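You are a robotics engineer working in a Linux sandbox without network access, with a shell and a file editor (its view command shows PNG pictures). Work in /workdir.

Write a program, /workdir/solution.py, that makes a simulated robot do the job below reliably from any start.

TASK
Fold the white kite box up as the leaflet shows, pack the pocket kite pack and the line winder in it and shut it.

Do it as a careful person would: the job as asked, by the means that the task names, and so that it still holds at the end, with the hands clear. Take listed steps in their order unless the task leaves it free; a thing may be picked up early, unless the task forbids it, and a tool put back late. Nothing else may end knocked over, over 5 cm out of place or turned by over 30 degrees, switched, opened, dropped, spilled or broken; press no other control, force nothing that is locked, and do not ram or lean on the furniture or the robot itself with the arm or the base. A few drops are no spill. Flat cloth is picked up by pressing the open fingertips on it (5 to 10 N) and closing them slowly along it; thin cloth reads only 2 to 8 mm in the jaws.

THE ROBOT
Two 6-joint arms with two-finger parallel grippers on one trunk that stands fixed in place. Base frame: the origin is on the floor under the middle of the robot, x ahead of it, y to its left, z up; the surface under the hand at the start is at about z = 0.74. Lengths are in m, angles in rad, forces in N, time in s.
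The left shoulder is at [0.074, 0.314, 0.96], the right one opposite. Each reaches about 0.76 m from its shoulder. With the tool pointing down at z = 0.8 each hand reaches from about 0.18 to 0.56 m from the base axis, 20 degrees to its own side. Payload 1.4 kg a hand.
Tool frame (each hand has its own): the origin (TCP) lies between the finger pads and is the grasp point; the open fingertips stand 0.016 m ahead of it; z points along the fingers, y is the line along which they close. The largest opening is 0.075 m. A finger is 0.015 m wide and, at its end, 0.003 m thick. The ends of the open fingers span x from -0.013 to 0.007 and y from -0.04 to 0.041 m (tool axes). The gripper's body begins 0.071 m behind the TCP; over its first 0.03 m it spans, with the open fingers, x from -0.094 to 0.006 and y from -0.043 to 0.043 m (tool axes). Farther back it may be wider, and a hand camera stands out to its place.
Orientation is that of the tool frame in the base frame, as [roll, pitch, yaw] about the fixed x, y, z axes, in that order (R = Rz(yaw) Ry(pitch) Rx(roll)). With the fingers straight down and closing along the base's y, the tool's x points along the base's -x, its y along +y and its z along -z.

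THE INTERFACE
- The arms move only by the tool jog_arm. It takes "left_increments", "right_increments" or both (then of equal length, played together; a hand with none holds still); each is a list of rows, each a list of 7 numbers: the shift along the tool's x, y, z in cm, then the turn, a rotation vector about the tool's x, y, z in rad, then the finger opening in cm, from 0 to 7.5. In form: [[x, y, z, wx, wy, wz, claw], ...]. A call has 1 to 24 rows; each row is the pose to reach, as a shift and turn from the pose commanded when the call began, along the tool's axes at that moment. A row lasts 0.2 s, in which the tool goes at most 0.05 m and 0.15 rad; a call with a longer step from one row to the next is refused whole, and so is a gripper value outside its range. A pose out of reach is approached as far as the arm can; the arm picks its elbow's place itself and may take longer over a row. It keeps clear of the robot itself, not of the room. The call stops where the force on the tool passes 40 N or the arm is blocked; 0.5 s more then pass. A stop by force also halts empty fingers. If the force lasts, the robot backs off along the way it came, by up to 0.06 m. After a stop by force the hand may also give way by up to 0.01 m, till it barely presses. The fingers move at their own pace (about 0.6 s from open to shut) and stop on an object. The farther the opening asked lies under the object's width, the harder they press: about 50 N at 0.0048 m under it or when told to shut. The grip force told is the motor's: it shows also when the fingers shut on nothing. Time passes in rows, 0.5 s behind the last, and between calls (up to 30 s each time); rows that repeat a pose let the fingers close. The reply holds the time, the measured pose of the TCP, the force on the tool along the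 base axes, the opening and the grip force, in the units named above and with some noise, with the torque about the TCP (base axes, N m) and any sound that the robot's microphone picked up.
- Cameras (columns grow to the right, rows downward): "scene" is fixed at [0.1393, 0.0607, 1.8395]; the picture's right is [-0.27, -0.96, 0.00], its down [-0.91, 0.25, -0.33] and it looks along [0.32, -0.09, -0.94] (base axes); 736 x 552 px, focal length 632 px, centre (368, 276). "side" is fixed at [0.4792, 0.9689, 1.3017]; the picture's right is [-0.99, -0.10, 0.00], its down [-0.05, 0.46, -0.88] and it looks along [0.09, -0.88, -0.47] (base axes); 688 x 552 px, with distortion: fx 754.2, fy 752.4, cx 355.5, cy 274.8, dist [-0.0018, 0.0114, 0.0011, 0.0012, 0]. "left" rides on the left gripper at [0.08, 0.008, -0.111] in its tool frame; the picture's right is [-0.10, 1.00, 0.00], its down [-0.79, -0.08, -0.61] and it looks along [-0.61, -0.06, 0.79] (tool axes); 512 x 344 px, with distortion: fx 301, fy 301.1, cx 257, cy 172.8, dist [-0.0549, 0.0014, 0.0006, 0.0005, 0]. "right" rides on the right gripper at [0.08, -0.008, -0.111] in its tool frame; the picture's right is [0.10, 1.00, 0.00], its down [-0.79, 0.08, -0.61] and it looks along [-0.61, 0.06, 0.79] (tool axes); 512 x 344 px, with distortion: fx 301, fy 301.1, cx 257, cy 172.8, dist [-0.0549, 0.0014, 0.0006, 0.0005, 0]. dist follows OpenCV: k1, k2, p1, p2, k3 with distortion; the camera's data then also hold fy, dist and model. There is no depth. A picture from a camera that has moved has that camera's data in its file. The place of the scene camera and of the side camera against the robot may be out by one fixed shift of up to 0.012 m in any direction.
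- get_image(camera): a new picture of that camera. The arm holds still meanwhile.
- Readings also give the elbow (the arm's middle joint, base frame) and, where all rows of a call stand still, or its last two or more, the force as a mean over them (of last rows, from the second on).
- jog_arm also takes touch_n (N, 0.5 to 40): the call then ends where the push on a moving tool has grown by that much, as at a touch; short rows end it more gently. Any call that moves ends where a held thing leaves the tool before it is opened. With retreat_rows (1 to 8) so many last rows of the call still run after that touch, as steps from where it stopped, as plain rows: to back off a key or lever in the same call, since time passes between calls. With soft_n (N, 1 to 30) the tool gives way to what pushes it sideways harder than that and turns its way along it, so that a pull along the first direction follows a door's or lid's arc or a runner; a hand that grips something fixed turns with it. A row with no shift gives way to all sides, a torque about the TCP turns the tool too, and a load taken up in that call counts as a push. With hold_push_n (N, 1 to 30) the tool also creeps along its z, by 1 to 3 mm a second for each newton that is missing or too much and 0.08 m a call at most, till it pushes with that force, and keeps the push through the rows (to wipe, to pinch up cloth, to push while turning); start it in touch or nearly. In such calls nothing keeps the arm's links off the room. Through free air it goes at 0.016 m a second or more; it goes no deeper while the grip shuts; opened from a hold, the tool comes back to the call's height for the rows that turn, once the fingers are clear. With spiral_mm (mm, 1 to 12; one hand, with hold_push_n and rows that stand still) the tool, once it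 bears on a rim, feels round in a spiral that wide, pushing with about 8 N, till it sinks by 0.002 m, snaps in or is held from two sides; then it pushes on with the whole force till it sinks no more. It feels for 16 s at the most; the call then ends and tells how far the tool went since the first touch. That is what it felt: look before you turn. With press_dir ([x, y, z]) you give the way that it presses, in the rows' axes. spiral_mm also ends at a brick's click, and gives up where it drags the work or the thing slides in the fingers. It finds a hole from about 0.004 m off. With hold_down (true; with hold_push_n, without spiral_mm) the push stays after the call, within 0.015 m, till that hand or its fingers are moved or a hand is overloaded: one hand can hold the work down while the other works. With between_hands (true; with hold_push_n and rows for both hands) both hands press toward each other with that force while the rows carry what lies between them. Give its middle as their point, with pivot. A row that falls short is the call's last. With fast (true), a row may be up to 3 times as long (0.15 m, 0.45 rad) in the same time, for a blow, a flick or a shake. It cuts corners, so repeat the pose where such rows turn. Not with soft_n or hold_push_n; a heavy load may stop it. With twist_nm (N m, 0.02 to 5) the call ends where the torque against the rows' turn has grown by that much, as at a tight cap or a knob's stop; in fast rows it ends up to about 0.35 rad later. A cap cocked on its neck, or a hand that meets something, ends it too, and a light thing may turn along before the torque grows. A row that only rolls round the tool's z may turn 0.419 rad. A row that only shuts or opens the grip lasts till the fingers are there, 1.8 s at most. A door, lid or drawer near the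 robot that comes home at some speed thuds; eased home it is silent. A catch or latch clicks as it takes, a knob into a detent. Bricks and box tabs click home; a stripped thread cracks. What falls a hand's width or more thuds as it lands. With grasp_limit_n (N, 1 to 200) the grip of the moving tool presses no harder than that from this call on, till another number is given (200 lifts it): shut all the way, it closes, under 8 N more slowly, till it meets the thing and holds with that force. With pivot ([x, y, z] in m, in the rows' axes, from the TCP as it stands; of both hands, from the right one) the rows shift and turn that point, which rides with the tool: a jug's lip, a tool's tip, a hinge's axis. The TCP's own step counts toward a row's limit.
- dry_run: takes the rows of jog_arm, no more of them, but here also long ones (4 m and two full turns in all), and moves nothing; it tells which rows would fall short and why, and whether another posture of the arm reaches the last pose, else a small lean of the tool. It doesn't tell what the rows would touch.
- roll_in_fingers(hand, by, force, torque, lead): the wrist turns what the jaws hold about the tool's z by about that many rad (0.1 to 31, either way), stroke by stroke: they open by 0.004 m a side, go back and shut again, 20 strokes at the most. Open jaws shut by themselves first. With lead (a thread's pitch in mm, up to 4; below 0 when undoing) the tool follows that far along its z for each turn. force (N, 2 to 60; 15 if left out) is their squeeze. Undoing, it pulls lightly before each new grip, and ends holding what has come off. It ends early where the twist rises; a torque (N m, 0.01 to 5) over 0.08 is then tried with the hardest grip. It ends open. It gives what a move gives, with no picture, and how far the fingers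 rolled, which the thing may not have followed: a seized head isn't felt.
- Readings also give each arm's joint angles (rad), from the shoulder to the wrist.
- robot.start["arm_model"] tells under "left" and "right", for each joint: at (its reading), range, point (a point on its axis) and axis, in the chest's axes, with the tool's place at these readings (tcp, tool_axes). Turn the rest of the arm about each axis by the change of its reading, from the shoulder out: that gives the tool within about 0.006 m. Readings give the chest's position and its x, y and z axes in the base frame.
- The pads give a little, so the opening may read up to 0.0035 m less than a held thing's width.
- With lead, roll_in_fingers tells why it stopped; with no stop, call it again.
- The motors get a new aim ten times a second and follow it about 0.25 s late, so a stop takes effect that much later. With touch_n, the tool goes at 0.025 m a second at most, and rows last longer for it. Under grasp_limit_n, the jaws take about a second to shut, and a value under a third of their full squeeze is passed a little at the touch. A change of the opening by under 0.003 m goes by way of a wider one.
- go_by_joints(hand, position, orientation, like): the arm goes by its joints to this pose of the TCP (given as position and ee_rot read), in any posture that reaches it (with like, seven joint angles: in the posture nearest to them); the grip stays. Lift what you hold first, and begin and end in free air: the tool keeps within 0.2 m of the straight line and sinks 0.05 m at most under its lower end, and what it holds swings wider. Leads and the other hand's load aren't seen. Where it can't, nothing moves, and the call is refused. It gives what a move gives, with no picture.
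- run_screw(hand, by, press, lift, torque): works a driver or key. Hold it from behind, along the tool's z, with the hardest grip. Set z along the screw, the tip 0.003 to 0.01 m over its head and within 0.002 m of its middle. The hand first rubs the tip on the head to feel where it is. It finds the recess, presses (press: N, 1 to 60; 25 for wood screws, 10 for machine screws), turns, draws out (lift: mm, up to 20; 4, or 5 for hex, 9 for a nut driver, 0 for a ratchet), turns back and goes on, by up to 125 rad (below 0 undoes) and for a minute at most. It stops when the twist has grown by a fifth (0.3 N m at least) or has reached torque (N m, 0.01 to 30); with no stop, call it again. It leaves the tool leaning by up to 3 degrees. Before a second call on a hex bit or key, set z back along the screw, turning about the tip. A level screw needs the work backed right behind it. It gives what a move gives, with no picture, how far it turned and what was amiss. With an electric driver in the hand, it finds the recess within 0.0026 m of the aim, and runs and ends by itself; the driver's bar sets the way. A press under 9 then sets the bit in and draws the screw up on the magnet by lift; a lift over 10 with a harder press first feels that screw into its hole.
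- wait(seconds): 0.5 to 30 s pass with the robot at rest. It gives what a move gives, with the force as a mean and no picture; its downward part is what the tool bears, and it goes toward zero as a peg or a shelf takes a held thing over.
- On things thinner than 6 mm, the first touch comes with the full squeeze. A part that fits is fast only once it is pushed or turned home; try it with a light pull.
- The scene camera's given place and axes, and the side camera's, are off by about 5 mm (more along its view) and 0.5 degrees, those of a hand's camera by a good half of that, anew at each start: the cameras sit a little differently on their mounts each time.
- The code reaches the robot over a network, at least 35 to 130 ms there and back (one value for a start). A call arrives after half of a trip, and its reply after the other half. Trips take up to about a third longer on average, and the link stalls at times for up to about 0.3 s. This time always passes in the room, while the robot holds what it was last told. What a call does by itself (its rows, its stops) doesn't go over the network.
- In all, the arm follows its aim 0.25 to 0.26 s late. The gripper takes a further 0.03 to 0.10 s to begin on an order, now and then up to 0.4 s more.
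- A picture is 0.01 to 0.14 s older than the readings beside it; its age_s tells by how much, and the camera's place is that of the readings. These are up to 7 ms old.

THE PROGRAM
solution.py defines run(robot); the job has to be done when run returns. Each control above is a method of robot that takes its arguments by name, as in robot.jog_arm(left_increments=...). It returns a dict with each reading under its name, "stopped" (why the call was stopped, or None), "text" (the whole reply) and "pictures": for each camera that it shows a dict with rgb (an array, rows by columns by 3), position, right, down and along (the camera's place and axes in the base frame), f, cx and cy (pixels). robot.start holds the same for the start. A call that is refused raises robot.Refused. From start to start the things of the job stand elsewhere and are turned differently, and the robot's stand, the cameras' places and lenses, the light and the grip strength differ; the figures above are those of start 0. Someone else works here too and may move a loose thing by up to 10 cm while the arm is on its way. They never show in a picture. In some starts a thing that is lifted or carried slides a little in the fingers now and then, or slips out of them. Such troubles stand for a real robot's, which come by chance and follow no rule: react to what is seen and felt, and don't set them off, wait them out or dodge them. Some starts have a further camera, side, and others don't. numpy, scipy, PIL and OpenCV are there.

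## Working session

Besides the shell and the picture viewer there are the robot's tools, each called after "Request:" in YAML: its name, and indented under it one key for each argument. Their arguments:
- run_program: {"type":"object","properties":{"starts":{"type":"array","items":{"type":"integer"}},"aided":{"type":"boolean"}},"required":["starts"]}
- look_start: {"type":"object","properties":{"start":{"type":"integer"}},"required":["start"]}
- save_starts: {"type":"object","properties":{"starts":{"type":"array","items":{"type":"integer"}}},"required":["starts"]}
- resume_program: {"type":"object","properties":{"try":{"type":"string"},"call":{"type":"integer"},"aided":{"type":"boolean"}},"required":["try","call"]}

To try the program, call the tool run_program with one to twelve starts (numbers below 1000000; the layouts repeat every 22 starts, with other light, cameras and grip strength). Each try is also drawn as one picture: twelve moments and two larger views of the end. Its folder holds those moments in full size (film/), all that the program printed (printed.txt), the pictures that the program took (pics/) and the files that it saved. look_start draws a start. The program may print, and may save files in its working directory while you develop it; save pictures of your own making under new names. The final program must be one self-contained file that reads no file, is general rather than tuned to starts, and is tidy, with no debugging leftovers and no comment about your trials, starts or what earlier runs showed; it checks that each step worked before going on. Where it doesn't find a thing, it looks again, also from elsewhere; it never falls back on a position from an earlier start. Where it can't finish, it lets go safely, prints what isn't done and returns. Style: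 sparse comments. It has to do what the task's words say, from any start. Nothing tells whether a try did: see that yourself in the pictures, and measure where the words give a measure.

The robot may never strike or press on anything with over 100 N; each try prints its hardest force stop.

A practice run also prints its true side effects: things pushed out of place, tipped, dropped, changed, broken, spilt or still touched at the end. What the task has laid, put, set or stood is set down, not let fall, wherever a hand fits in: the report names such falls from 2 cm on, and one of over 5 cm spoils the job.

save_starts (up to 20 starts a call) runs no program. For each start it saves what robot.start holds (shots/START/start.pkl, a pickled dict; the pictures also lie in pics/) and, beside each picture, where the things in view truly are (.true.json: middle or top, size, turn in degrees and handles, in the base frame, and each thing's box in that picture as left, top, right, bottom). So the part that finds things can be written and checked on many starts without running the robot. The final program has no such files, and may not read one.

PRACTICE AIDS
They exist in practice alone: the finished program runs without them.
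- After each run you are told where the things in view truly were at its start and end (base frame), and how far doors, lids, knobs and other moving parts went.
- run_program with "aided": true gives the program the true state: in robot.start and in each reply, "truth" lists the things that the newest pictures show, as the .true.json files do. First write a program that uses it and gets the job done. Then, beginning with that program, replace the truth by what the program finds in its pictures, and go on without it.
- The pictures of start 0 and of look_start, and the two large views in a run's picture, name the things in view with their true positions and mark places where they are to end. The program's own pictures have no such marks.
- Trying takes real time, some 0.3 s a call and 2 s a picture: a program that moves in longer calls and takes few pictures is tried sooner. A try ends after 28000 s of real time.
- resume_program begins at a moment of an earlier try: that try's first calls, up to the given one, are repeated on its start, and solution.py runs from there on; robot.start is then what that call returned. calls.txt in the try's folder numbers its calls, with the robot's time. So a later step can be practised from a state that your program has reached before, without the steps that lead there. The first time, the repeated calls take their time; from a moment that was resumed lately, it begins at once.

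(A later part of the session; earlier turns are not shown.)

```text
truly, at the end (base frame, m): white kite box middle [0.403, -0.005, 0.741], turned -87.0 degrees; pocket kite pack middle [0.428, 0.001, 0.752], turned 93.0 degrees; white kite box inside top [0.407, -0.005, 0.743], turned -87.0 degrees; line winder middle [0.366, -0.38, 0.748], turned 23.0 degrees; white kite box left lid wing middle [0.461, 0.102, 0.856], turned to -0.0 degrees (shut 90.0, open 0.0); white kite box right lid wing middle [0.471, -0.105, 0.856], turned to 0.1 degrees (shut 90.0, open 0.0); white kite box left wall top middle [0.398, 0.085, 0.801], turned to 80.4 degrees (shut 90.0, open 0.0); white kite box right wall top middle [0.407, -0.095, 0.801], turned to 80.3 degrees (shut 90.0, open 0.0); white kite box left outer wall middle [0.398, 0.088, 0.771], turned to 89.6 degrees (shut 90.0, open 0.0); white kite box left inner wall middle [0.398, 0.081, 0.773], turned to 98.9 degrees (shut 90.0, open 0.0); white kite box left front ear middle [0.365, 0.083, 0.771], turned to 89.5 degrees (shut 90.0, open 0.0); white kite box left back ear middle [0.431, 0.087, 0.771], turned to 89.5 degrees (shut 90.0, open 0.0); white kite box tuck flap middle [0.47, -0.002, 0.936], turned to 0.5 degrees (shut 90.0, open 0.0); white kite box right outer wall middle [0.408, -0.099, 0.771], turned to 89.6 degrees (shut 90.0, open 0.0); white kite box right front ear middle [0.374, -0.097, 0.771], turned to 89.5 degrees (shut 90.0, open 0.0); white kite box right inner wall middle [0.407, -0.091, 0.773], turned to 98.9 degrees (shut 90.0, open 0.0)
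truly, parts that move: white kite box right inner wall turns from 90 (shut) to 0 (open) degrees: 0 at the start, -0.1 to 109.5 on the way, 98.9 at the end; white kite box right wall top turns from 90 (shut) to 0 (open) degrees: 0 at the start, 0 to 98.8 on the way, 80.3 at the end; white kite box right outer wall turns from 90 (shut) to 0 (open) degrees: -0 at the start, -0.2 to 90.4 on the way, 89.6 at the end; white kite box tuck flap turns from 90 (shut) to 0 (open) degrees: -0 at the start, -0 to 0.7 on the way, 0.5 at the end; white kite box right back ear turns from 90 (shut) to 0 (open) degrees: 0 at the start, -30.5 to 149.9 on the way, 89.5 at the end; white kite box right front ear turns from 90 (shut) to 0 (open) degrees: -0 at the start, -28.9 to 151 on the way, 89.5 at the end; white kite box lid turns from 90 (shut) to 0 (open) degrees: -0 at the start, -0.5 to 5 on the way, -0.2 at the end; white kite box right lid wing turns from 90 (shut) to 0 (open) degrees: 0 at the start, 0 to 0.1 on the way, 0.1 at the end

start 16: the program ran to its end; ended at 912 s after 466 calls; force stops 1, the hardest at 40 N; side effects: none; picture: runs/070_start16/film.png
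truly, at the start (base frame, m): white kite box middle [0.547, 0.225, 0.741], turned 39.0 degrees; pocket kite pack middle [0.468, 0.566, 0.749], turned -91.0 degrees; white kite box inside top [0.545, 0.228, 0.743], turned 39.0 degrees; line winder middle [0.476, -0.037, 0.748], turned 26.0 degrees; white kite box tuck flap middle [0.39, 0.421, 0.741], turned to -0.0 degrees (shut 90.0, open 0.0); white kite box lid middle [0.44, 0.358, 0.741], turned to -0.0 degrees (shut 90.0, open 0.0); white kite box left lid wing middle [0.359, 0.294, 0.741], turned to 0.0 degrees (shut 90.0, open 0.0); white kite box right lid wing middle [0.521, 0.424, 0.741], turned to 0.0 degrees (shut 90.0, open 0.0); white kite box back wall middle [0.493, 0.292, 0.741], turned to -0.0 degrees (shut 90.0, open 0.0); white kite box left back ear middle [0.404, 0.219, 0.741], turned to 0.0 degrees (shut 90.0, open 0.0); white kite box right back ear middle [0.584, 0.363, 0.741], turned to 0.0 degrees (shut 90.0, open 0.0); white kite box left outer wall middle [0.451, 0.148, 0.741], turned to -0.0 degrees (shut 90.0, open 0.0); white kite box left wall top middle [0.425, 0.128, 0.741], turned to 0.0 degrees (shut 90.0, open 0.0); white kite box left inner wall middle [0.4, 0.107, 0.741], turned to 0.0 degrees (shut 90.0, open 0.0); white kite box right outer wall middle [0.643, 0.302, 0.741], turned to -0.0 degrees (shut 90.0, open 0.0); white kite box right wall top middle [0.669, 0.323, 0.741], turned to 0.0 degrees (shut 90.0, open 0.0)
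truly, at the end (base frame, m): white kite box middle [0.387, 0.008, 0.741], turned -90.0 degrees; pocket kite pack middle [0.42, 0.011, 0.752], turned 90.0 degrees; white kite box inside top [0.391, 0.008, 0.743], turned -90.0 degrees; line winder middle [0.361, 0.013, 0.751], turned 90.0 degrees; white kite box left lid wing middle [0.452, 0.112, 0.856], turned to -0.1 degrees (shut 90.0, open 0.0); white kite box right lid wing middle [0.431, -0.072, 0.858], turned to 93.9 degrees (shut 90.0, open 0.0); white kite box left wall top middle [0.387, 0.099, 0.801], turned to 81.0 degrees (shut 90.0, open 0.0); white kite box right wall top middle [0.388, -0.082, 0.801], turned to 79.9 degrees (shut 90.0, open 0.0); white kite box left outer wall middle [0.387, 0.102, 0.771], turned to 89.6 degrees (shut 90.0, open 0.0); white kite box right outer wall middle [0.388, -0.085, 0.771], turned to 89.6 degrees (shut 90.0, open 0.0); white kite box left front ear middle [0.353, 0.098, 0.772], turned to 89.5 degrees (shut 90.0, open 0.0); white kite box left inner wall middle [0.387, 0.095, 0.773], turned to 98.2 degrees (shut 90.0, open 0.0); white kite box tuck flap middle [0.458, 0.009, 0.936], turned to -0.1 degrees (shut 90.0, open 0.0); white kite box right front ear middle [0.354, -0.082, 0.772], turned to 89.5 degrees (shut 90.0, open 0.0); white kite box right inner wall middle [0.388, -0.078, 0.773], turned to 99.3 degrees (shut 90.0, open 0.0); white kite box right back ear middle [0.421, -0.082, 0.771], turned to 89.5 degrees (shut 90.0, open 0.0)
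truly, parts that move: white kite box tuck flap turns from 90 (shut) to 0 (open) degrees: -0 at the start, -1.3 to 3.1 on the way, -0.1 at the end; white kite box lid turns from 90 (shut) to 0 (open) degrees: -0 at the start, -3.5 to 4.3 on the way, -1.1 at the end; white kite box left lid wing turns from 90 (shut) to 0 (open) degrees: 0 at the start, -0.1 to 0.1 on the way, -0.1 at the end; white kite box right lid wing turns from 90 (shut) to 0 (open) degrees: 0 at the start, 0 to 163.7 on the way, 93.9 at the end; white kite box back wall turns from 90 (shut) to 0 (open) degrees: -0 at the start, -0.1 to 149.1 on the way, 86.5 at the end; white kite box left back ear turns from 90 (shut) to 0 (open) degrees: 0 at the start, -30.1 to 148.5 on the way, 89.5 at the end; white kite box right back ear turns from 90 (shut) to 0 (open) degrees: 0 at the start, -30.1 to 150 on the way, 89.5 at the end; white kite box left outer wall turns from 90 (shut) to 0 (open) degrees: -0 at the start, -0.2 to 90.4 on the way, 89.6 at the end

start 17: the program ran to its end; ended at 1017 s after 514 calls; force stops 1, the hardest at 40 N; side effects: none; picture: runs/070_start17/film.png
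truly, at the start (base frame, m): white kite box middle [0.438, 0.038, 0.741], turned -101.0 degrees; pocket kite pack middle [0.354, 0.299, 0.749], turned -7.0 degrees; white kite box inside top [0.442, 0.037, 0.743], turned -101.0 degrees; line winder middle [0.361, -0.249, 0.748], turned 6.0 degrees; white kite box left front ear middle [0.377, 0.166, 0.741], turned to -0.0 degrees (shut 90.0, open 0.0); white kite box front wall middle [0.354, 0.054, 0.741], turned to 0.0 degrees (shut 90.0, open 0.0); white kite box right front ear middle [0.333, -0.059, 0.741], turned to -0.0 degrees (shut 90.0, open 0.0); white kite box left outer wall middle [0.461, 0.158, 0.741], turned to -0.0 degrees (shut 90.0, open 0.0); white kite box right wall top middle [0.408, -0.115, 0.741], turned to 0.0 degrees (shut 90.0, open 0.0); white kite box right outer wall middle [0.415, -0.083, 0.741], turned to -0.0 degrees (shut 90.0, open 0.0); white kite box right inner wall middle [0.402, -0.147, 0.741], turned to 0.0 degrees (shut 90.0, open 0.0); white kite box left wall top middle [0.467, 0.191, 0.741], turned to 0.0 degrees (shut 90.0, open 0.0); white kite box left inner wall middle [0.474, 0.222, 0.741], turned to 0.0 degrees (shut 90.0, open 0.0); white kite box left back ear middle [0.543, 0.134, 0.741], turned to 0.0 degrees (shut 90.0, open 0.0); white kite box right back ear middle [0.499, -0.091, 0.741], turned to 0.0 degrees (shut 90.0, open 0.0); white kite box back wall middle [0.523, 0.021, 0.741], turned to -0.0 degrees (shut 90.0, open 0.0)
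truly, at the end (base frame, m): white kite box middle [0.402, 0.01, 0.741], turned -86.0 degrees; pocket kite pack middle [0.429, 0.014, 0.752], turned -86.0 degrees; white kite box inside top [0.406, 0.01, 0.743], turned -86.0 degrees; line winder middle [0.357, -0.378, 0.748], turned 6.0 degrees; white kite box left lid wing middle [0.459, 0.117, 0.856], turned to -0.4 degrees (shut 90.0, open 0.0); white kite box right lid wing middle [0.473, -0.09, 0.856], turned to 0.1 degrees (shut 90.0, open 0.0); white kite box left wall top middle [0.396, 0.1, 0.801], turned to 79.6 degrees (shut 90.0, open 0.0); white kite box left outer wall middle [0.396, 0.103, 0.771], turned to 89.6 degrees (shut 90.0, open 0.0); white kite box tuck flap middle [0.471, 0.014, 0.936], turned to -0.3 degrees (shut 90.0, open 0.0); white kite box left inner wall middle [0.397, 0.096, 0.773], turned to 99.6 degrees (shut 90.0, open 0.0); white kite box left front ear middle [0.363, 0.097, 0.771], turned to 89.5 degrees (shut 90.0, open 0.0); white kite box left back ear middle [0.43, 0.102, 0.771], turned to 89.5 degrees (shut 90.0, open 0.0); white kite box right wall top middle [0.408, -0.08, 0.801], turned to 82.0 degrees (shut 90.0, open 0.0); white kite box lid middle [0.466, 0.014, 0.855], turned to -0.4 degrees (shut 90.0, open 0.0); white kite box right outer wall middle [0.408, -0.084, 0.771], turned to 89.5 degrees (shut 90.0, open 0.0); white kite box right front ear middle [0.375, -0.082, 0.771], turned to 89.5 degrees (shut 90.0, open 0.0)
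truly, parts that move: white kite box left front ear turns from 90 (shut) to 0 (open) degrees: -0 at the start, -29.1 to 151.4 on the way, 89.5 at the end; white kite box front wall turns from 90 (shut) to 0 (open) degrees: 0 at the start, 0 to 148.9 on the way, 86.6 at the end; white kite box right front ear turns from 90 (shut) to 0 (open) degrees: -0 at the start, -29.1 to 150.3 on the way, 89.5 at the end; white kite box left outer wall turns from 90 (shut) to 0 (open) degrees: -0 at the start, -0.2 to 90.4 on the way, 89.6 at the end; white kite box right wall top turns from 90 (shut) to 0 (open) degrees: 0 at the start, -1.6 to 98 on the way, 82 at the end; white kite box right outer wall turns from 90 (shut) to 0 (open) degrees: -0 at the start, -0.2 to 90.4 on the way, 89.5 at the end; white kite box right inner wall turns from 90 (shut) to 0 (open) degrees: 0 at the start, -0.2 to 107.4 on the way, 97.2 at the end; white kite box left wall top turns from 90 (shut) to 0 (open) degrees: 0 at the start, -0.1 to 98.6 on the way, 79.6 at the end

start 18: the program ran to its end; ended at 1046 s after 504 calls; force stops 1, the hardest at 40 N; side effects: none; picture: runs/070_start18/film.png
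truly, at the start (base frame, m): white kite box middle [0.372, 0.039, 0.741], turned -79.0 degrees; pocket kite pack middle [0.34, 0.377, 0.749], turned -138.0 degrees; white kite box inside top [0.376, 0.04, 0.743], turned -79.0 degrees; line winder middle [0.373, -0.349, 0.748], turned 50.0 degrees; white kite box left wall top middle [0.343, 0.192, 0.741], turned to 0.0 degrees (shut 90.0, open 0.0); white kite box left outer wall middle [0.349, 0.16, 0.741], turned to -0.0 degrees (shut 90.0, open 0.0); white kite box left inner wall middle [0.337, 0.224, 0.741], turned to 0.0 degrees (shut 90.0, open 0.0); white kite box right front ear middle [0.31, -0.089, 0.741], turned to -0.0 degrees (shut 90.0, open 0.0); white kite box left back ear middle [0.434, 0.168, 0.741], turned to 0.0 degrees (shut 90.0, open 0.0); white kite box right wall top middle [0.401, -0.114, 0.741], turned to 0.0 degrees (shut 90.0, open 0.0); white kite box right inner wall middle [0.407, -0.146, 0.741], turned to 0.0 degrees (shut 90.0, open 0.0); white kite box left front ear middle [0.267, 0.136, 0.741], turned to -0.0 degrees (shut 90.0, open 0.0); white kite box right outer wall middle [0.395, -0.082, 0.741], turned to -0.0 degrees (shut 90.0, open 0.0); white kite box front wall middle [0.288, 0.023, 0.741], turned to 0.0 degrees (shut 90.0, open 0.0); white kite box back wall middle [0.456, 0.055, 0.741], turned to -0.0 degrees (shut 90.0, open 0.0); white kite box left lid wing middle [0.521, 0.173, 0.741], turned to 0.0 degrees (shut 90.0, open 0.0)
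truly, at the end (base frame, m): white kite box middle [0.5, 0.279, 0.75], turned 159.0 degrees; pocket kite pack middle [0.339, 0.427, 0.749], turned -166.0 degrees; line winder middle [0.373, -0.349, 0.748], turned 50.0 degrees; white kite box right lid wing middle [0.355, 0.191, 0.826], turned to 0.2 degrees (shut 90.0, open 0.0); white kite box lid middle [0.452, 0.155, 0.826], turned to -0.5 degrees (shut 90.0, open 0.0); white kite box tuck flap middle [0.431, 0.099, 0.852], turned to -79.4 degrees (shut 90.0, open 0.0); white kite box right back ear middle [0.366, 0.25, 0.763], turned to 0.2 degrees (shut 90.0, open 0.0); white kite box back wall middle [0.473, 0.208, 0.764], turned to 56.3 degrees (shut 90.0, open 0.0); white kite box right front ear middle [0.416, 0.38, 0.785], turned to -9.5 degrees (shut 90.0, open 0.0); white kite box right outer wall middle [0.385, 0.322, 0.75], turned to 1.2 degrees (shut 90.0, open 0.0); white kite box left lid wing middle [0.549, 0.117, 0.826], turned to 0.1 degrees (shut 90.0, open 0.0); white kite box right wall top middle [0.354, 0.334, 0.751], turned to 0.7 degrees (shut 90.0, open 0.0); white kite box front wall middle [0.521, 0.336, 0.787], turned to 71.8 degrees (shut 90.0, open 0.0); white kite box right inner wall middle [0.324, 0.345, 0.753], turned to 0.8 degrees (shut 90.0, open 0.0); white kite box left back ear middle [0.58, 0.168, 0.763], turned to 0.1 degrees (shut 90.0, open 0.0); white kite box left front ear middle [0.63, 0.298, 0.785], turned to -9.4 degrees (shut 90.0, open 0.0)
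truly, parts that move: white kite box left wall top turns from 90 (shut) to 0 (open) degrees: 0 at the start, -0.2 to 0 on the way, 0 at the end; white kite box left outer wall turns from 90 (shut) to 0 (open) degrees: -0 at the start, -0.3 to 2.9 on the way, 0 at the end; white kite box left inner wall turns from 90 (shut) to 0 (open) degrees: 0 at the start, -0.1 to 0.2 on the way, -0 at the end; white kite box right front ear turns from 90 (shut) to 0 (open) degrees: -0 at the start, -29.7 to 0.2 on the way, -9.5 at the end; white kite box left back ear turns from 90 (shut) to 0 (open) degrees: 0 at the start, 0 to 0.3 on the way, 0.1 at the end; white kite box right wall top turns from 90 (shut) to 0 (open) degrees: 0 at the start, 0 to 1.6 on the way, 0.7 at the end; white kite box right inner wall turns from 90 (shut) to 0 (open) degrees: 0 at the start, -0.1 to 1.2 on the way, 0.8 at the end; white kite box left front ear turns from 90 (shut) to 0 (open) degrees: -0 at the start, -29.7 to 0.2 on the way, -9.4 at the end

start 19: the program ran to its end; ended at 1056 s after 534 calls; force stops 0; side effects: none; picture: runs/070_start19/film.png
truly, at the start (base frame, m): white kite box middle [0.4, 0.071, 0.741], turned -100.0 degrees; pocket kite pack middle [0.545, 0.327, 0.749], turned -54.0 degrees; white kite box inside top [0.404, 0.07, 0.743], turned -100.0 degrees; line winder middle [0.465, -0.258, 0.748], turned -38.0 degrees; white kite box right inner wall middle [0.367, -0.114, 0.741], turned to 0.0 degrees (shut 90.0, open 0.0); white kite box left inner wall middle [0.433, 0.256, 0.741], turned to 0.0 degrees (shut 90.0, open 0.0); white kite box left front ear middle [0.337, 0.199, 0.741], turned to -0.0 degrees (shut 90.0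, open 0.0); white kite box left wall top middle [0.428, 0.224, 0.741], turned to 0.0 degrees (shut 90.0, open 0.0); white kite box right wall top middle [0.373, -0.083, 0.741], turned to 0.0 degrees (shut 90.0, open 0.0); white kite box left outer wall middle [0.422, 0.192, 0.741], turned to -0.0 degrees (shut 90.0, open 0.0); white kite box right outer wall middle [0.379, -0.05, 0.741], turned to -0.0 degrees (shut 90.0, open 0.0)
truly, at the end (base frame, m): white kite box middle [0.415, -0.001, 0.741], turned -90.0 degrees; pocket kite pack middle [0.442, 0.002, 0.752], turned -92.0 degrees; white kite box inside top [0.419, -0.001, 0.743], turned -90.0 degrees; line winder middle [0.468, -0.38, 0.748], turned -38.0 degrees; white kite box left lid wing middle [0.478, 0.103, 0.856], turned to -0.5 degrees (shut 90.0, open 0.0); white kite box right lid wing middle [0.477, -0.105, 0.856], turned to 0.2 degrees (shut 90.0, open 0.0); white kite box left wall top middle [0.415, 0.09, 0.801], turned to 80.3 degrees (shut 90.0, open 0.0); white kite box right wall top middle [0.414, -0.091, 0.801], turned to 81.3 degrees (shut 90.0, open 0.0); white kite box left outer wall middle [0.415, 0.093, 0.771], turned to 89.6 degrees (shut 90.0, open 0.0); white kite box left front ear middle [0.382, 0.09, 0.771], turned to 89.5 degrees (shut 90.0, open 0.0); white kite box left inner wall middle [0.415, 0.086, 0.773], turned to 98.9 degrees (shut 90.0, open 0.0); white kite box left back ear middle [0.448, 0.089, 0.771], turned to 89.5 degrees (shut 90.0, open 0.0); white kite box tuck flap middle [0.482, -0.001, 0.936], turned to 0.8 degrees (shut 90.0, open 0.0); white kite box right outer wall middle [0.414, -0.094, 0.771], turned to 89.6 degrees (shut 90.0, open 0.0);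 white kite box right front ear middle [0.381, -0.091, 0.771], turned to 89.5 degrees (shut 90.0, open 0.0); white kite box right inner wall middle [0.414, -0.087, 0.773], turned to 97.9 degrees (shut 90.0, open 0.0)
truly, parts that move: white kite box right inner wall turns from 90 (shut) to 0 (open) degrees: 0 at the start, -0.1 to 109.7 on the way, 97.9 at the end; white kite box left inner wall turns from 90 (shut) to 0 (open) degrees: 0 at the start, -0.5 to 110.1 on the way, 98.9 at the end; white kite box left front ear turns from 90 (shut) to 0 (open) degrees: -0 at the start, -28.2 to 146.7 on the way, 89.5 at the end; white kite box left wall top turns from 90 (shut) to 0 (open) degrees: 0 at the start, -1.3 to 98.2 on the way, 80.3 at the end; white kite box right wall top turns from 90 (shut) to 0 (open) degrees: 0 at the start, -1.6 to 98.2 on the way, 81.3 at the end; white kite box left outer wall turns from 90 (shut) to 0 (open) degrees: -0 at the start, -0.2 to 90.4 on the way, 89.6 at the end; white kite box right outer wall turns from 90 (shut) to 0 (open) degrees: -0 at the start, -0.2 to 90.5 on the way, 89.6 at the end; white kite box left back ear turns from 90 (shut) to 0 (open) degrees: 0 at the start, -28.9 to 148.4 on the way, 89.5 at the end

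start 20: the program ran to its end; ended at 1067 s after 527 calls; force stops 2, the hardest at 40 N; side effects: none; picture: runs/070_start20/film.png
truly, at the start (base frame, m): white kite box middle [0.532, 0.029, 0.741], turned 152.0 degrees; pocket kite pack middle [0.459, 0.449, 0.749], turned -67.0 degrees; white kite box inside top [0.53, 0.026, 0.743], turned 152.0 degrees; line winder middle [0.393, -0.35, 0.748], turned -110.0 degrees; white kite box right lid wing middle [0.36, -0.074, 0.741], turned to 0.0 degrees (shut 90.0, open 0.0); white kite box right back ear middle [0.391, 0.007, 0.741], turned to 0.0 degrees (shut 90.0, open 0.0); white kite box lid middle [0.452, -0.122, 0.741], turned to -0.0 degrees (shut 90.0, open 0.0); white kite box tuck flap middle [0.415, -0.193, 0.741], turned to -0.0 degrees (shut 90.0, open 0.0); white kite box back wall middle [0.492, -0.047, 0.741], turned to -0.0 degrees (shut 90.0, open 0.0); white kite box right outer wall middle [0.423, 0.086, 0.741], turned to -0.0 degrees (shut 90.0, open 0.0); white kite box right wall top middle [0.394, 0.101, 0.741], turned to 0.0 degrees (shut 90.0, open 0.0); white kite box right inner wall middle [0.365, 0.116, 0.741], turned to 0.0 degrees (shut 90.0, open 0.0); white kite box left lid wing middle [0.544, -0.171, 0.741], turned to 0.0 degrees (shut 90.0, open 0.0); white kite box left back ear middle [0.594, -0.099, 0.741], turned to 0.0 degrees (shut 90.0, open 0.0); white kite box right front ear middle [0.469, 0.157, 0.741], turned to -0.0 degrees (shut 90.0, open 0.0); white kite box front wall middle [0.571, 0.105, 0.741], turned to 0.0 degrees (shut 90.0, open 0.0)
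truly, at the end (base frame, m): white kite box middle [0.399, -0.002, 0.741], turned -91.0 degrees; pocket kite pack middle [0.426, -0.007, 0.752], turned -91.0 degrees; white kite box inside top [0.403, -0.002, 0.743], turned -91.0 degrees; line winder middle [0.393, -0.35, 0.748], turned -110.0 degrees; white kite box right lid wing middle [0.463, -0.106, 0.856], turned to 0.1 degrees (shut 90.0, open 0.0); white kite box left lid wing middle [0.466, 0.101, 0.856], turned to -0.8 degrees (shut 90.0, open 0.0); white kite box right wall top middle [0.398, -0.092, 0.801], turned to 80.1 degrees (shut 90.0, open 0.0); white kite box left wall top middle [0.4, 0.088, 0.801], turned to 79.7 degrees (shut 90.0, open 0.0); white kite box right outer wall middle [0.398, -0.096, 0.771], turned to 89.6 degrees (shut 90.0, open 0.0); white kite box right front ear middle [0.365, -0.092, 0.771], turned to 89.5 degrees (shut 90.0, open 0.0); white kite box right inner wall middle [0.398, -0.089, 0.773], turned to 99.1 degrees (shut 90.0, open 0.0); white kite box left outer wall middle [0.4, 0.091, 0.771], turned to 89.6 degrees (shut 90.0, open 0.0); white kite box right back ear middle [0.432, -0.093, 0.771], turned to 89.5 degrees (shut 90.0, open 0.0); white kite box left front ear middle [0.367, 0.088, 0.771], turned to 89.5 degrees (shut 90.0, open 0.0); white kite box left inner wall middle [0.4, 0.084, 0.773], turned to 99.5 degrees (shut 90.0, open 0.0); white kite box tuck flap middle [0.47, -0.003, 0.936], turned to 0.4 degrees (shut 90.0, open 0.0)
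truly, parts that move: white kite box right lid wing turns from 90 (shut) to 0 (open) degrees: 0 at the start, 0 to 0.1 on the way, 0.1 at the end; white kite box right back ear turns from 90 (shut) to 0 (open) degrees: 0 at the start, -34.1 to 149.2 on the way, 89.5 at the end; white kite box lid turns from 90 (shut) to 0 (open) degrees: -0 at the start, -1 to 5.6 on the way, -0.1 at the end; white kite box tuck flap turns from 90 (shut) to 0 (open) degrees: -0 at the start, -0 to 0.5 on the way, 0.4 at the end; white kite box back wall turns from 90 (shut) to 0 (open) degrees: -0 at the start, -0 to 150.2 on the way, 85.7 at the end; white kite box right outer wall turns from 90 (shut) to 0 (open) degrees: -0 at the start, -0.2 to 90.6 on the way, 89.6 at the end; white kite box right wall top turns from 90 (shut) to 0 (open) degrees: 0 at the start, 0 to 97.7 on the way, 80.1 at the end; white kite box right inner wall turns from 90 (shut) to 0 (open) degrees: 0 at the start, -0.1 to 110.8 on the way, 99.1 at the end

start 21: the program ran to its end; ended at 1593 s after 803 calls; force stops 0; side effects: gift box is still touched; gift box right roll is still touched; gift box right inner is still touched; picture: runs/070_start21/film.png
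truly, at the start (base frame, m): white kite box middle [0.518, 0.019, 0.741], turned 36.0 degrees; pocket kite pack middle [0.522, 0.489, 0.749], turned 27.0 degrees; white kite box inside top [0.516, 0.023, 0.743], turned 36.0 degrees; line winder middle [0.644, -0.304, 0.748], turned 152.0 degrees; white kite box tuck flap middle [0.37, 0.222, 0.741], turned to -0.0 degrees (shut 90.0, open 0.0); white kite box lid middle [0.418, 0.157, 0.741], turned to -0.0 degrees (shut 90.0, open 0.0); white kite box left lid wing middle [0.334, 0.097, 0.741], turned to 0.0 degrees (shut 90.0, open 0.0); white kite box right lid wing middle [0.501, 0.219, 0.741], turned to 0.0 degrees (shut 90.0, open 0.0); white kite box back wall middle [0.468, 0.089, 0.741], turned to -0.0 degrees (shut 90.0, open 0.0); white kite box left back ear middle [0.376, 0.02, 0.741], turned to 0.0 degrees (shut 90.0, open 0.0); white kite box right back ear middle [0.561, 0.156, 0.741], turned to 0.0 degrees (shut 90.0, open 0.0); white kite box left outer wall middle [0.419, -0.053, 0.741], turned to -0.0 degrees (shut 90.0, open 0.0); white kite box left wall top middle [0.393, -0.072, 0.741], turned to 0.0 degrees (shut 90.0, open 0.0); white kite box left inner wall middle [0.366, -0.091, 0.741], turned to 0.0 degrees (shut 90.0, open 0.0); white kite box right outer wall middle [0.618, 0.092, 0.741], turned to -0.0 degrees (shut 90.0, open 0.0); white kite box right wall top middle [0.644, 0.111, 0.741], turned to 0.0 degrees (shut 90.0, open 0.0)
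truly, at the end (base frame, m): white kite box middle [0.431, 0.047, 0.76], turned -87.0 degrees; pocket kite pack middle [0.477, 0.464, 0.749], turned 28.0 degrees; white kite box inside top [0.435, 0.047, 0.761], turned -87.0 degrees; line winder middle [0.49, -0.378, 0.748], turned 151.0 degrees; white kite box right wall top middle [0.438, -0.066, 0.8], turned to 34.0 degrees (shut 90.0, open 0.0); white kite box right inner wall middle [0.436, -0.037, 0.796], turned to 90.9 degrees (shut 90.0, open 0.0); white kite box right outer wall middle [0.437, -0.055, 0.769], turned to 79.3 degrees (shut 90.0, open 0.0); white kite box left front ear middle [0.394, 0.129, 0.807], turned to 86.4 degrees (shut 90.0, open 0.0); white kite box right front ear middle [0.404, -0.049, 0.771], turned to 88.2 degrees (shut 90.0, open 0.0); white kite box right back ear middle [0.469, -0.046, 0.771], turned to 88.3 degrees (shut 90.0, open 0.0); white kite box left back ear middle [0.46, 0.134, 0.807], turned to 84.0 degrees (shut 90.0, open 0.0); white kite box front wall middle [0.374, 0.038, 0.789], turned to 87.2 degrees (shut 90.0, open 0.0); white kite box right lid wing middle [0.499, -0.074, 0.852], turned to 1.1 degrees (shut 90.0, open 0.0); white kite box left outer wall middle [0.425, 0.168, 0.784], turned to -0.7 degrees (shut 90.0, open 0.0); white kite box back wall middle [0.49, 0.044, 0.789], turned to 87.3 degrees (shut 90.0, open 0.0); white kite box left wall top middle [0.423, 0.2, 0.79], turned to 0.0 degrees (shut 90.0, open 0.0)
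truly, parts that move: white kite box tuck flap turns from 90 (shut) to 0 (open) degrees: -0 at the start, -0 to 0.5 on the way, 0.3 at the end; white kite box lid turns from 90 (shut) to 0 (open) degrees: -0 at the start, -1.8 to 5.7 on the way, 0.3 at the end; white kite box left lid wing turns from 90 (shut) to 0 (open) degrees: 0 at the start, -0.1 to 0.1 on the way, -0.1 at the end; white kite box right lid wing turns from 90 (shut) to 0 (open) degrees: 0 at the start, 0 to 1.6 on the way, 1.1 at the end; white kite box back wall turns from 90 (shut) to 0 (open) degrees: -0 at the start, -0.1 to 149 on the way, 87.3 at the end; white kite box left back ear turns from 90 (shut) to 0 (open) degrees: 0 at the start, -29.6 to 147.4 on the way, 84 at the end; white kite box right back ear turns from 90 (shut) to 0 (open) degrees: 0 at the start, -29.6 to 147.6 on the way, 88.3 at the end; white kite box left outer wall turns from 90 (shut) to 0 (open) degrees: -0 at the start, -0.8 to 4 on the way, -0.7 at the end

start 0: the program ran to its end; ended at 992 s after 465 calls; force stops 1, the hardest at 40 N; side effects: none; picture: runs/070_start0/film.png
truly, at the start (base frame, m): white kite box middle [0.506, 0.1, 0.741], turned 160.0 degrees; pocket kite pack middle [0.525, 0.366, 0.749], turned 16.0 degrees; white kite box inside top [0.505, 0.096, 0.743], turned 160.0 degrees; line winder middle [0.544, -0.248, 0.748], turned 11.0 degrees; white kite box tuck flap middle [0.42, -0.136, 0.741], turned to -0.0 degrees (shut 90.0, open 0.0); white kite box right front ear middle [0.428, 0.219, 0.741], turned to -0.0 degrees (shut 90.0, open 0.0); white kite box right inner wall middle [0.33, 0.165, 0.741], turned to 0.0 degrees (shut 90.0, open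 0.0)
truly, at the end (base frame, m): white kite box middle [0.452, 0.177, 0.741], turned -175.0 degrees; pocket kite pack middle [0.525, 0.366, 0.749], turned 16.0 degrees; white kite box inside top [0.453, 0.173, 0.743], turned -175.0 degrees; line winder middle [0.498, -0.376, 0.748], turned 10.0 degrees; white kite box tuck flap middle [0.462, 0.071, 0.929], turned to -0.1 degrees (shut 90.0, open 0.0); white kite box right lid wing middle [0.357, 0.081, 0.852], turned to 0.1 degrees (shut 90.0, open 0.0); white kite box lid middle [0.46, 0.091, 0.851], turned to 1.3 degrees (shut 90.0, open 0.0); white kite box front wall middle [0.446, 0.244, 0.769], turned to 70.2 degrees (shut 90.0, open 0.0); white kite box right front ear middle [0.332, 0.238, 0.766], turned to -12.0 degrees (shut 90.0, open 0.0); white kite box back wall middle [0.458, 0.113, 0.77], turned to 74.1 degrees (shut 90.0, open 0.0); white kite box left lid wing middle [0.563, 0.1, 0.852], turned to 0.1 degrees (shut 90.0, open 0.0); white kite box right back ear middle [0.344, 0.102, 0.768], turned to -1.0 degrees (shut 90.0, open 0.0); white kite box right outer wall middle [0.33, 0.166, 0.742], turned to 0.2 degrees (shut 90.0, open 0.0); white kite box right wall top middle [0.297, 0.163, 0.742], turned to -0.1 degrees (shut 90.0, open 0.0); white kite box left front ear middle [0.559, 0.258, 0.766], turned to -12.0 degrees (shut 90.0, open 0.0); white kite box right inner wall middle [0.265, 0.16, 0.742], turned to -0.1 degrees (shut 90.0, open 0.0)
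truly, parts that move: white kite box tuck flap turns from 90 (shut) to 0 (open) degrees: -0 at the start, -0.5 to 0.5 on the way, -0.1 at the end; white kite box right front ear turns from 90 (shut) to 0 (open) degrees: -0 at the start, -29.3 to 0.2 on the way, -12 at the end; white kite box right inner wall turns from 90 (shut) to 0 (open) degrees: 0 at the start, -0.1 to 0 on the way, -0.1 at the end; white kite box front wall turns from 90 (shut) to 0 (open) degrees: 0 at the start, 0 to 149.2 on the way, 70.2 at the end; white kite box right outer wall turns from 90 (shut) to 0 (open) degrees: -0 at the start, -0.1 to 2.1 on the way, 0.2 at the end; white kite box right wall top turns from 90 (shut) to 0 (open) degrees: -0 at the start, -0.1 to -0 on the way, -0.1 at the end; white kite box left front ear turns from 90 (shut) to 0 (open) degrees: -0 at the start, -29.3 to -0 on the way, -12 at the end; white kite box right back ear turns from 90 (shut) to 0 (open) degrees: 0 at the start, -1.4 to 0.2 on the way, -1 at the end

start 5: the program ran to its end; ended at 1048 s after 514 calls; force stops 0; side effects: none; picture: runs/070_start5/film.png
truly, at the start (base frame, m): white kite box middle [0.469, -0.062, 0.741], turned 14.0 degrees; pocket kite pack middle [0.368, 0.363, 0.749], turned -12.0 degrees; white kite box inside top [0.468, -0.059, 0.743], turned 14.0 degrees; line winder middle [0.439, -0.333, 0.748], turned -47.0 degrees; white kite box left lid wing middle [0.326, 0.078, 0.741], turned to 0.0 degrees (shut 90.0, open 0.0); white kite box tuck flap middle [0.407, 0.181, 0.741], turned to -0.0 degrees (shut 90.0, open 0.0); white kite box lid middle [0.427, 0.103, 0.741], turned to -0.0 degrees (shut 90.0, open 0.0); white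 kite box left back ear middle [0.337, -0.008, 0.741], turned to 0.0 degrees (shut 90.0, open 0.0); white kite box left inner wall middle [0.286, -0.108, 0.741], turned to 0.0 degrees (shut 90.0, open 0.0); white kite box left wall top middle [0.318, -0.101, 0.741], turned to 0.0 degrees (shut 90.0, open 0.0); white kite box left outer wall middle [0.35, -0.092, 0.741], turned to -0.0 degrees (shut 90.0, open 0.0); white kite box left front ear middle [0.378, -0.173, 0.741], turned to -0.0 degrees (shut 90.0, open 0.0); white kite box back wall middle [0.448, 0.021, 0.741], turned to -0.0 degrees (shut 90.0, open 0.0); white kite box right lid wing middle [0.527, 0.129, 0.741], turned to 0.0 degrees (shut 90.0, open 0.0); white kite box front wall middle [0.49, -0.146, 0.741], turned to 0.0 degrees (shut 90.0, open 0.0); white kite box right back ear middle [0.56, 0.048, 0.741], turned to 0.0 degrees (shut 90.0, open 0.0)
truly, at the end (base frame, m): white kite box middle [0.461, 0.186, 0.741], turned 178.0 degrees; pocket kite pack middle [0.368, 0.363, 0.749], turned -12.0 degrees; white kite box inside top [0.46, 0.182, 0.743], turned 178.0 degrees; line winder middle [0.429, -0.382, 0.748], turned -47.0 degrees; white kite box right lid wing middle [0.353, 0.086, 0.846], turned to 0.1 degrees (shut 90.0, open 0.0); white kite box tuck flap middle [0.456, 0.05, 0.919], turned to 0.1 degrees (shut 90.0, open 0.0); white kite box lid middle [0.457, 0.082, 0.845], turned to 1.2 degrees (shut 90.0, open 0.0); white kite box right front ear middle [0.349, 0.261, 0.766], turned to -12.6 degrees (shut 90.0, open 0.0); white kite box front wall middle [0.463, 0.252, 0.769], turned to 71.0 degrees (shut 90.0, open 0.0); white kite box right back ear middle [0.343, 0.121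, 0.767], turned to -0.7 degrees (shut 90.0, open 0.0); white kite box right outer wall middle [0.338, 0.19, 0.742], turned to 0.1 degrees (shut 90.0, open 0.0); white kite box back wall middle [0.458, 0.117, 0.768], turned to 64.9 degrees (shut 90.0, open 0.0); white kite box right wall top middle [0.305, 0.191, 0.742], turned to -0.1 degrees (shut 90.0, open 0.0); white kite box right inner wall middle [0.273, 0.193, 0.742], turned to 0.0 degrees (shut 90.0, open 0.0); white kite box left lid wing middle [0.561, 0.078, 0.846], turned to 0.1 degrees (shut 90.0, open 0.0); white kite box left front ear middle [0.577, 0.253, 0.766], turned to -12.6 degrees (shut 90.0, open 0.0)
truly, parts that move: white kite box left lid wing turns from 90 (shut) to 0 (open) degrees: 0 at the start, 0 to 0.1 on the way, 0.1 at the end; white kite box tuck flap turns from 90 (shut) to 0 (open) degrees: -0 at the start, -13.5 to 1.4 on the way, 0.1 at the end; white kite box lid turns from 90 (shut) to 0 (open) degrees: -0 at the start, -14.1 to 5.3 on the way, 1.2 at the end; white kite box left back ear turns from 90 (shut) to 0 (open) degrees: 0 at the start, -0.9 to 0.3 on the way, -0.6 at the end; white kite box left inner wall turns from 90 (shut) to 0 (open) degrees: 0 at the start, 0 to 0.2 on the way, 0 at the end; white kite box left wall top turns from 90 (shut) to 0 (open) degrees: 0 at the start, -0.2 to 0 on the way, -0 at the end; white kite box left outer wall turns from 90 (shut) to 0 (open) degrees: -0 at the start, -0 to 2.8 on the way, 0 at the end; white kite box left front ear turns from 90 (shut) to 0 (open) degrees: -0 at the start, -30.9 to 0.2 on the way, -12.6 at the end

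start 10: the program ran to its end; ended at 890 s after 445 calls; force stops 1, the hardest at 40 N; side effects: none; picture: runs/070_start10/film.png
truly, at the start (base frame, m): white kite box middle [0.371, 0.007, 0.741], turned -63.0 degrees; pocket kite pack middle [0.413, 0.308, 0.749], turned 164.0 degrees; white kite box inside top [0.374, 0.008, 0.743], turned -63.0 degrees; line winder middle [0.348, -0.284, 0.748], turned 105.0 degrees; white kite box front wall middle [0.295, -0.033, 0.741], turned to 0.0 degrees (shut 90.0, open 0.0); white kite box right front ear middle [0.349, -0.134, 0.741], turned to -0.0 degrees (shut 90.0, open 0.0); white kite box left front ear middle [0.243, 0.07, 0.741], turned to -0.0 degrees (shut 90.0, open 0.0); white kite box right outer wall middle [0.427, -0.103, 0.741], turned to -0.0 degrees (shut 90.0, open 0.0); white kite box right wall top middle [0.443, -0.132, 0.741], turned to 0.0 degrees (shut 90.0, open 0.0); white kite box right inner wall middle [0.457, -0.16, 0.741], turned to 0.0 degrees (shut 90.0, open 0.0); white kite box left outer wall middle [0.314, 0.116, 0.741], turned to -0.0 degrees (shut 90.0, open 0.0); white kite box back wall middle [0.447, 0.046, 0.741], turned to -0.0 degrees (shut 90.0, open 0.0); white kite box left wall top middle [0.299, 0.145, 0.741], turned to 0.0 degrees (shut 90.0, open 0.0); white kite box right back ear middle [0.499, -0.056, 0.741], turned to 0.0 degrees (shut 90.0, open 0.0); white kite box left inner wall middle [0.284, 0.174, 0.741], turned to 0.0 degrees (shut 90.0, open 0.0); white kite box left back ear middle [0.393, 0.148, 0.741], turned to 0.0 degrees (shut 90.0, open 0.0)
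truly, at the end (base frame, m): white kite box middle [0.403, -0.005, 0.741], turned -90.0 degrees; pocket kite pack middle [0.435, -0.009, 0.752], turned 90.0 degrees; white kite box inside top [0.407, -0.005, 0.743], turned -90.0 degrees; line winder middle [0.377, -0.002, 0.751], turned -91.0 degrees; white kite box right lid wing middle [0.468, -0.109, 0.856], turned to 0.2 degrees (shut 90.0, open 0.0); white kite box left lid wing middle [0.468, 0.098, 0.856], turned to -0.0 degrees (shut 90.0, open 0.0); white kite box right wall top middle [0.403, -0.096, 0.801], turned to 80.3 degrees (shut 90.0, open 0.0); white kite box left wall top middle [0.403, 0.085, 0.801], turned to 81.5 degrees (shut 90.0, open 0.0); white kite box right outer wall middle [0.403, -0.099, 0.771], turned to 89.6 degrees (shut 90.0, open 0.0); white kite box right front ear middle [0.368, -0.096, 0.772], turned to 89.5 degrees (shut 90.0, open 0.0); white kite box left outer wall middle [0.403, 0.088, 0.771], turned to 89.5 degrees (shut 90.0, open 0.0); white kite box right inner wall middle [0.403, -0.092, 0.773], turned to 98.9 degrees (shut 90.0, open 0.0); white kite box left front ear middle [0.369, 0.085, 0.772], turned to 89.4 degrees (shut 90.0, open 0.0); white kite box left inner wall middle [0.403, 0.081, 0.773], turned to 97.8 degrees (shut 90.0, open 0.0); white kite box right back ear middle [0.436, -0.096, 0.771], turned to 89.5 degrees (shut 90.0, open 0.0); white kite box left back ear middle [0.436, 0.085, 0.771], turned to 89.5 degrees (shut 90.0, open 0.0)
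truly, parts that move: white kite box front wall turns from 90 (shut) to 0 (open) degrees: 0 at the start, 0 to 149.1 on the way, 83.9 at the end; white kite box right front ear turns from 90 (shut) to 0 (open) degrees: -0 at the start, -29.9 to 153.3 on the way, 89.5 at the end; white kite box left front ear turns from 90 (shut) to 0 (open) degrees: -0 at the start, -29.9 to 150.9 on the way, 89.4 at the end; white kite box right outer wall turns from 90 (shut) to 0 (open) degrees: -0 at the start, -0.2 to 90.9 on the way, 89.6 at the end; white kite box right wall top turns from 90 (shut) to 0 (open) degrees: 0 at the start, -1.5 to 98.5 on the way, 80.3 at the end; white kite box right inner wall turns from 90 (shut) to 0 (open) degrees: 0 at the start, -0.9 to 109.7 on the way, 98.9 at the end; white kite box left outer wall turns from 90 (shut) to 0 (open) degrees: -0 at the start, -0.2 to 90.4 on the way, 89.5 at the end; white kite box back wall turns from 90 (shut) to 0 (open) degrees: -0 at the start, -0.6 to 149.3 on the way, 86.6 at the end
```

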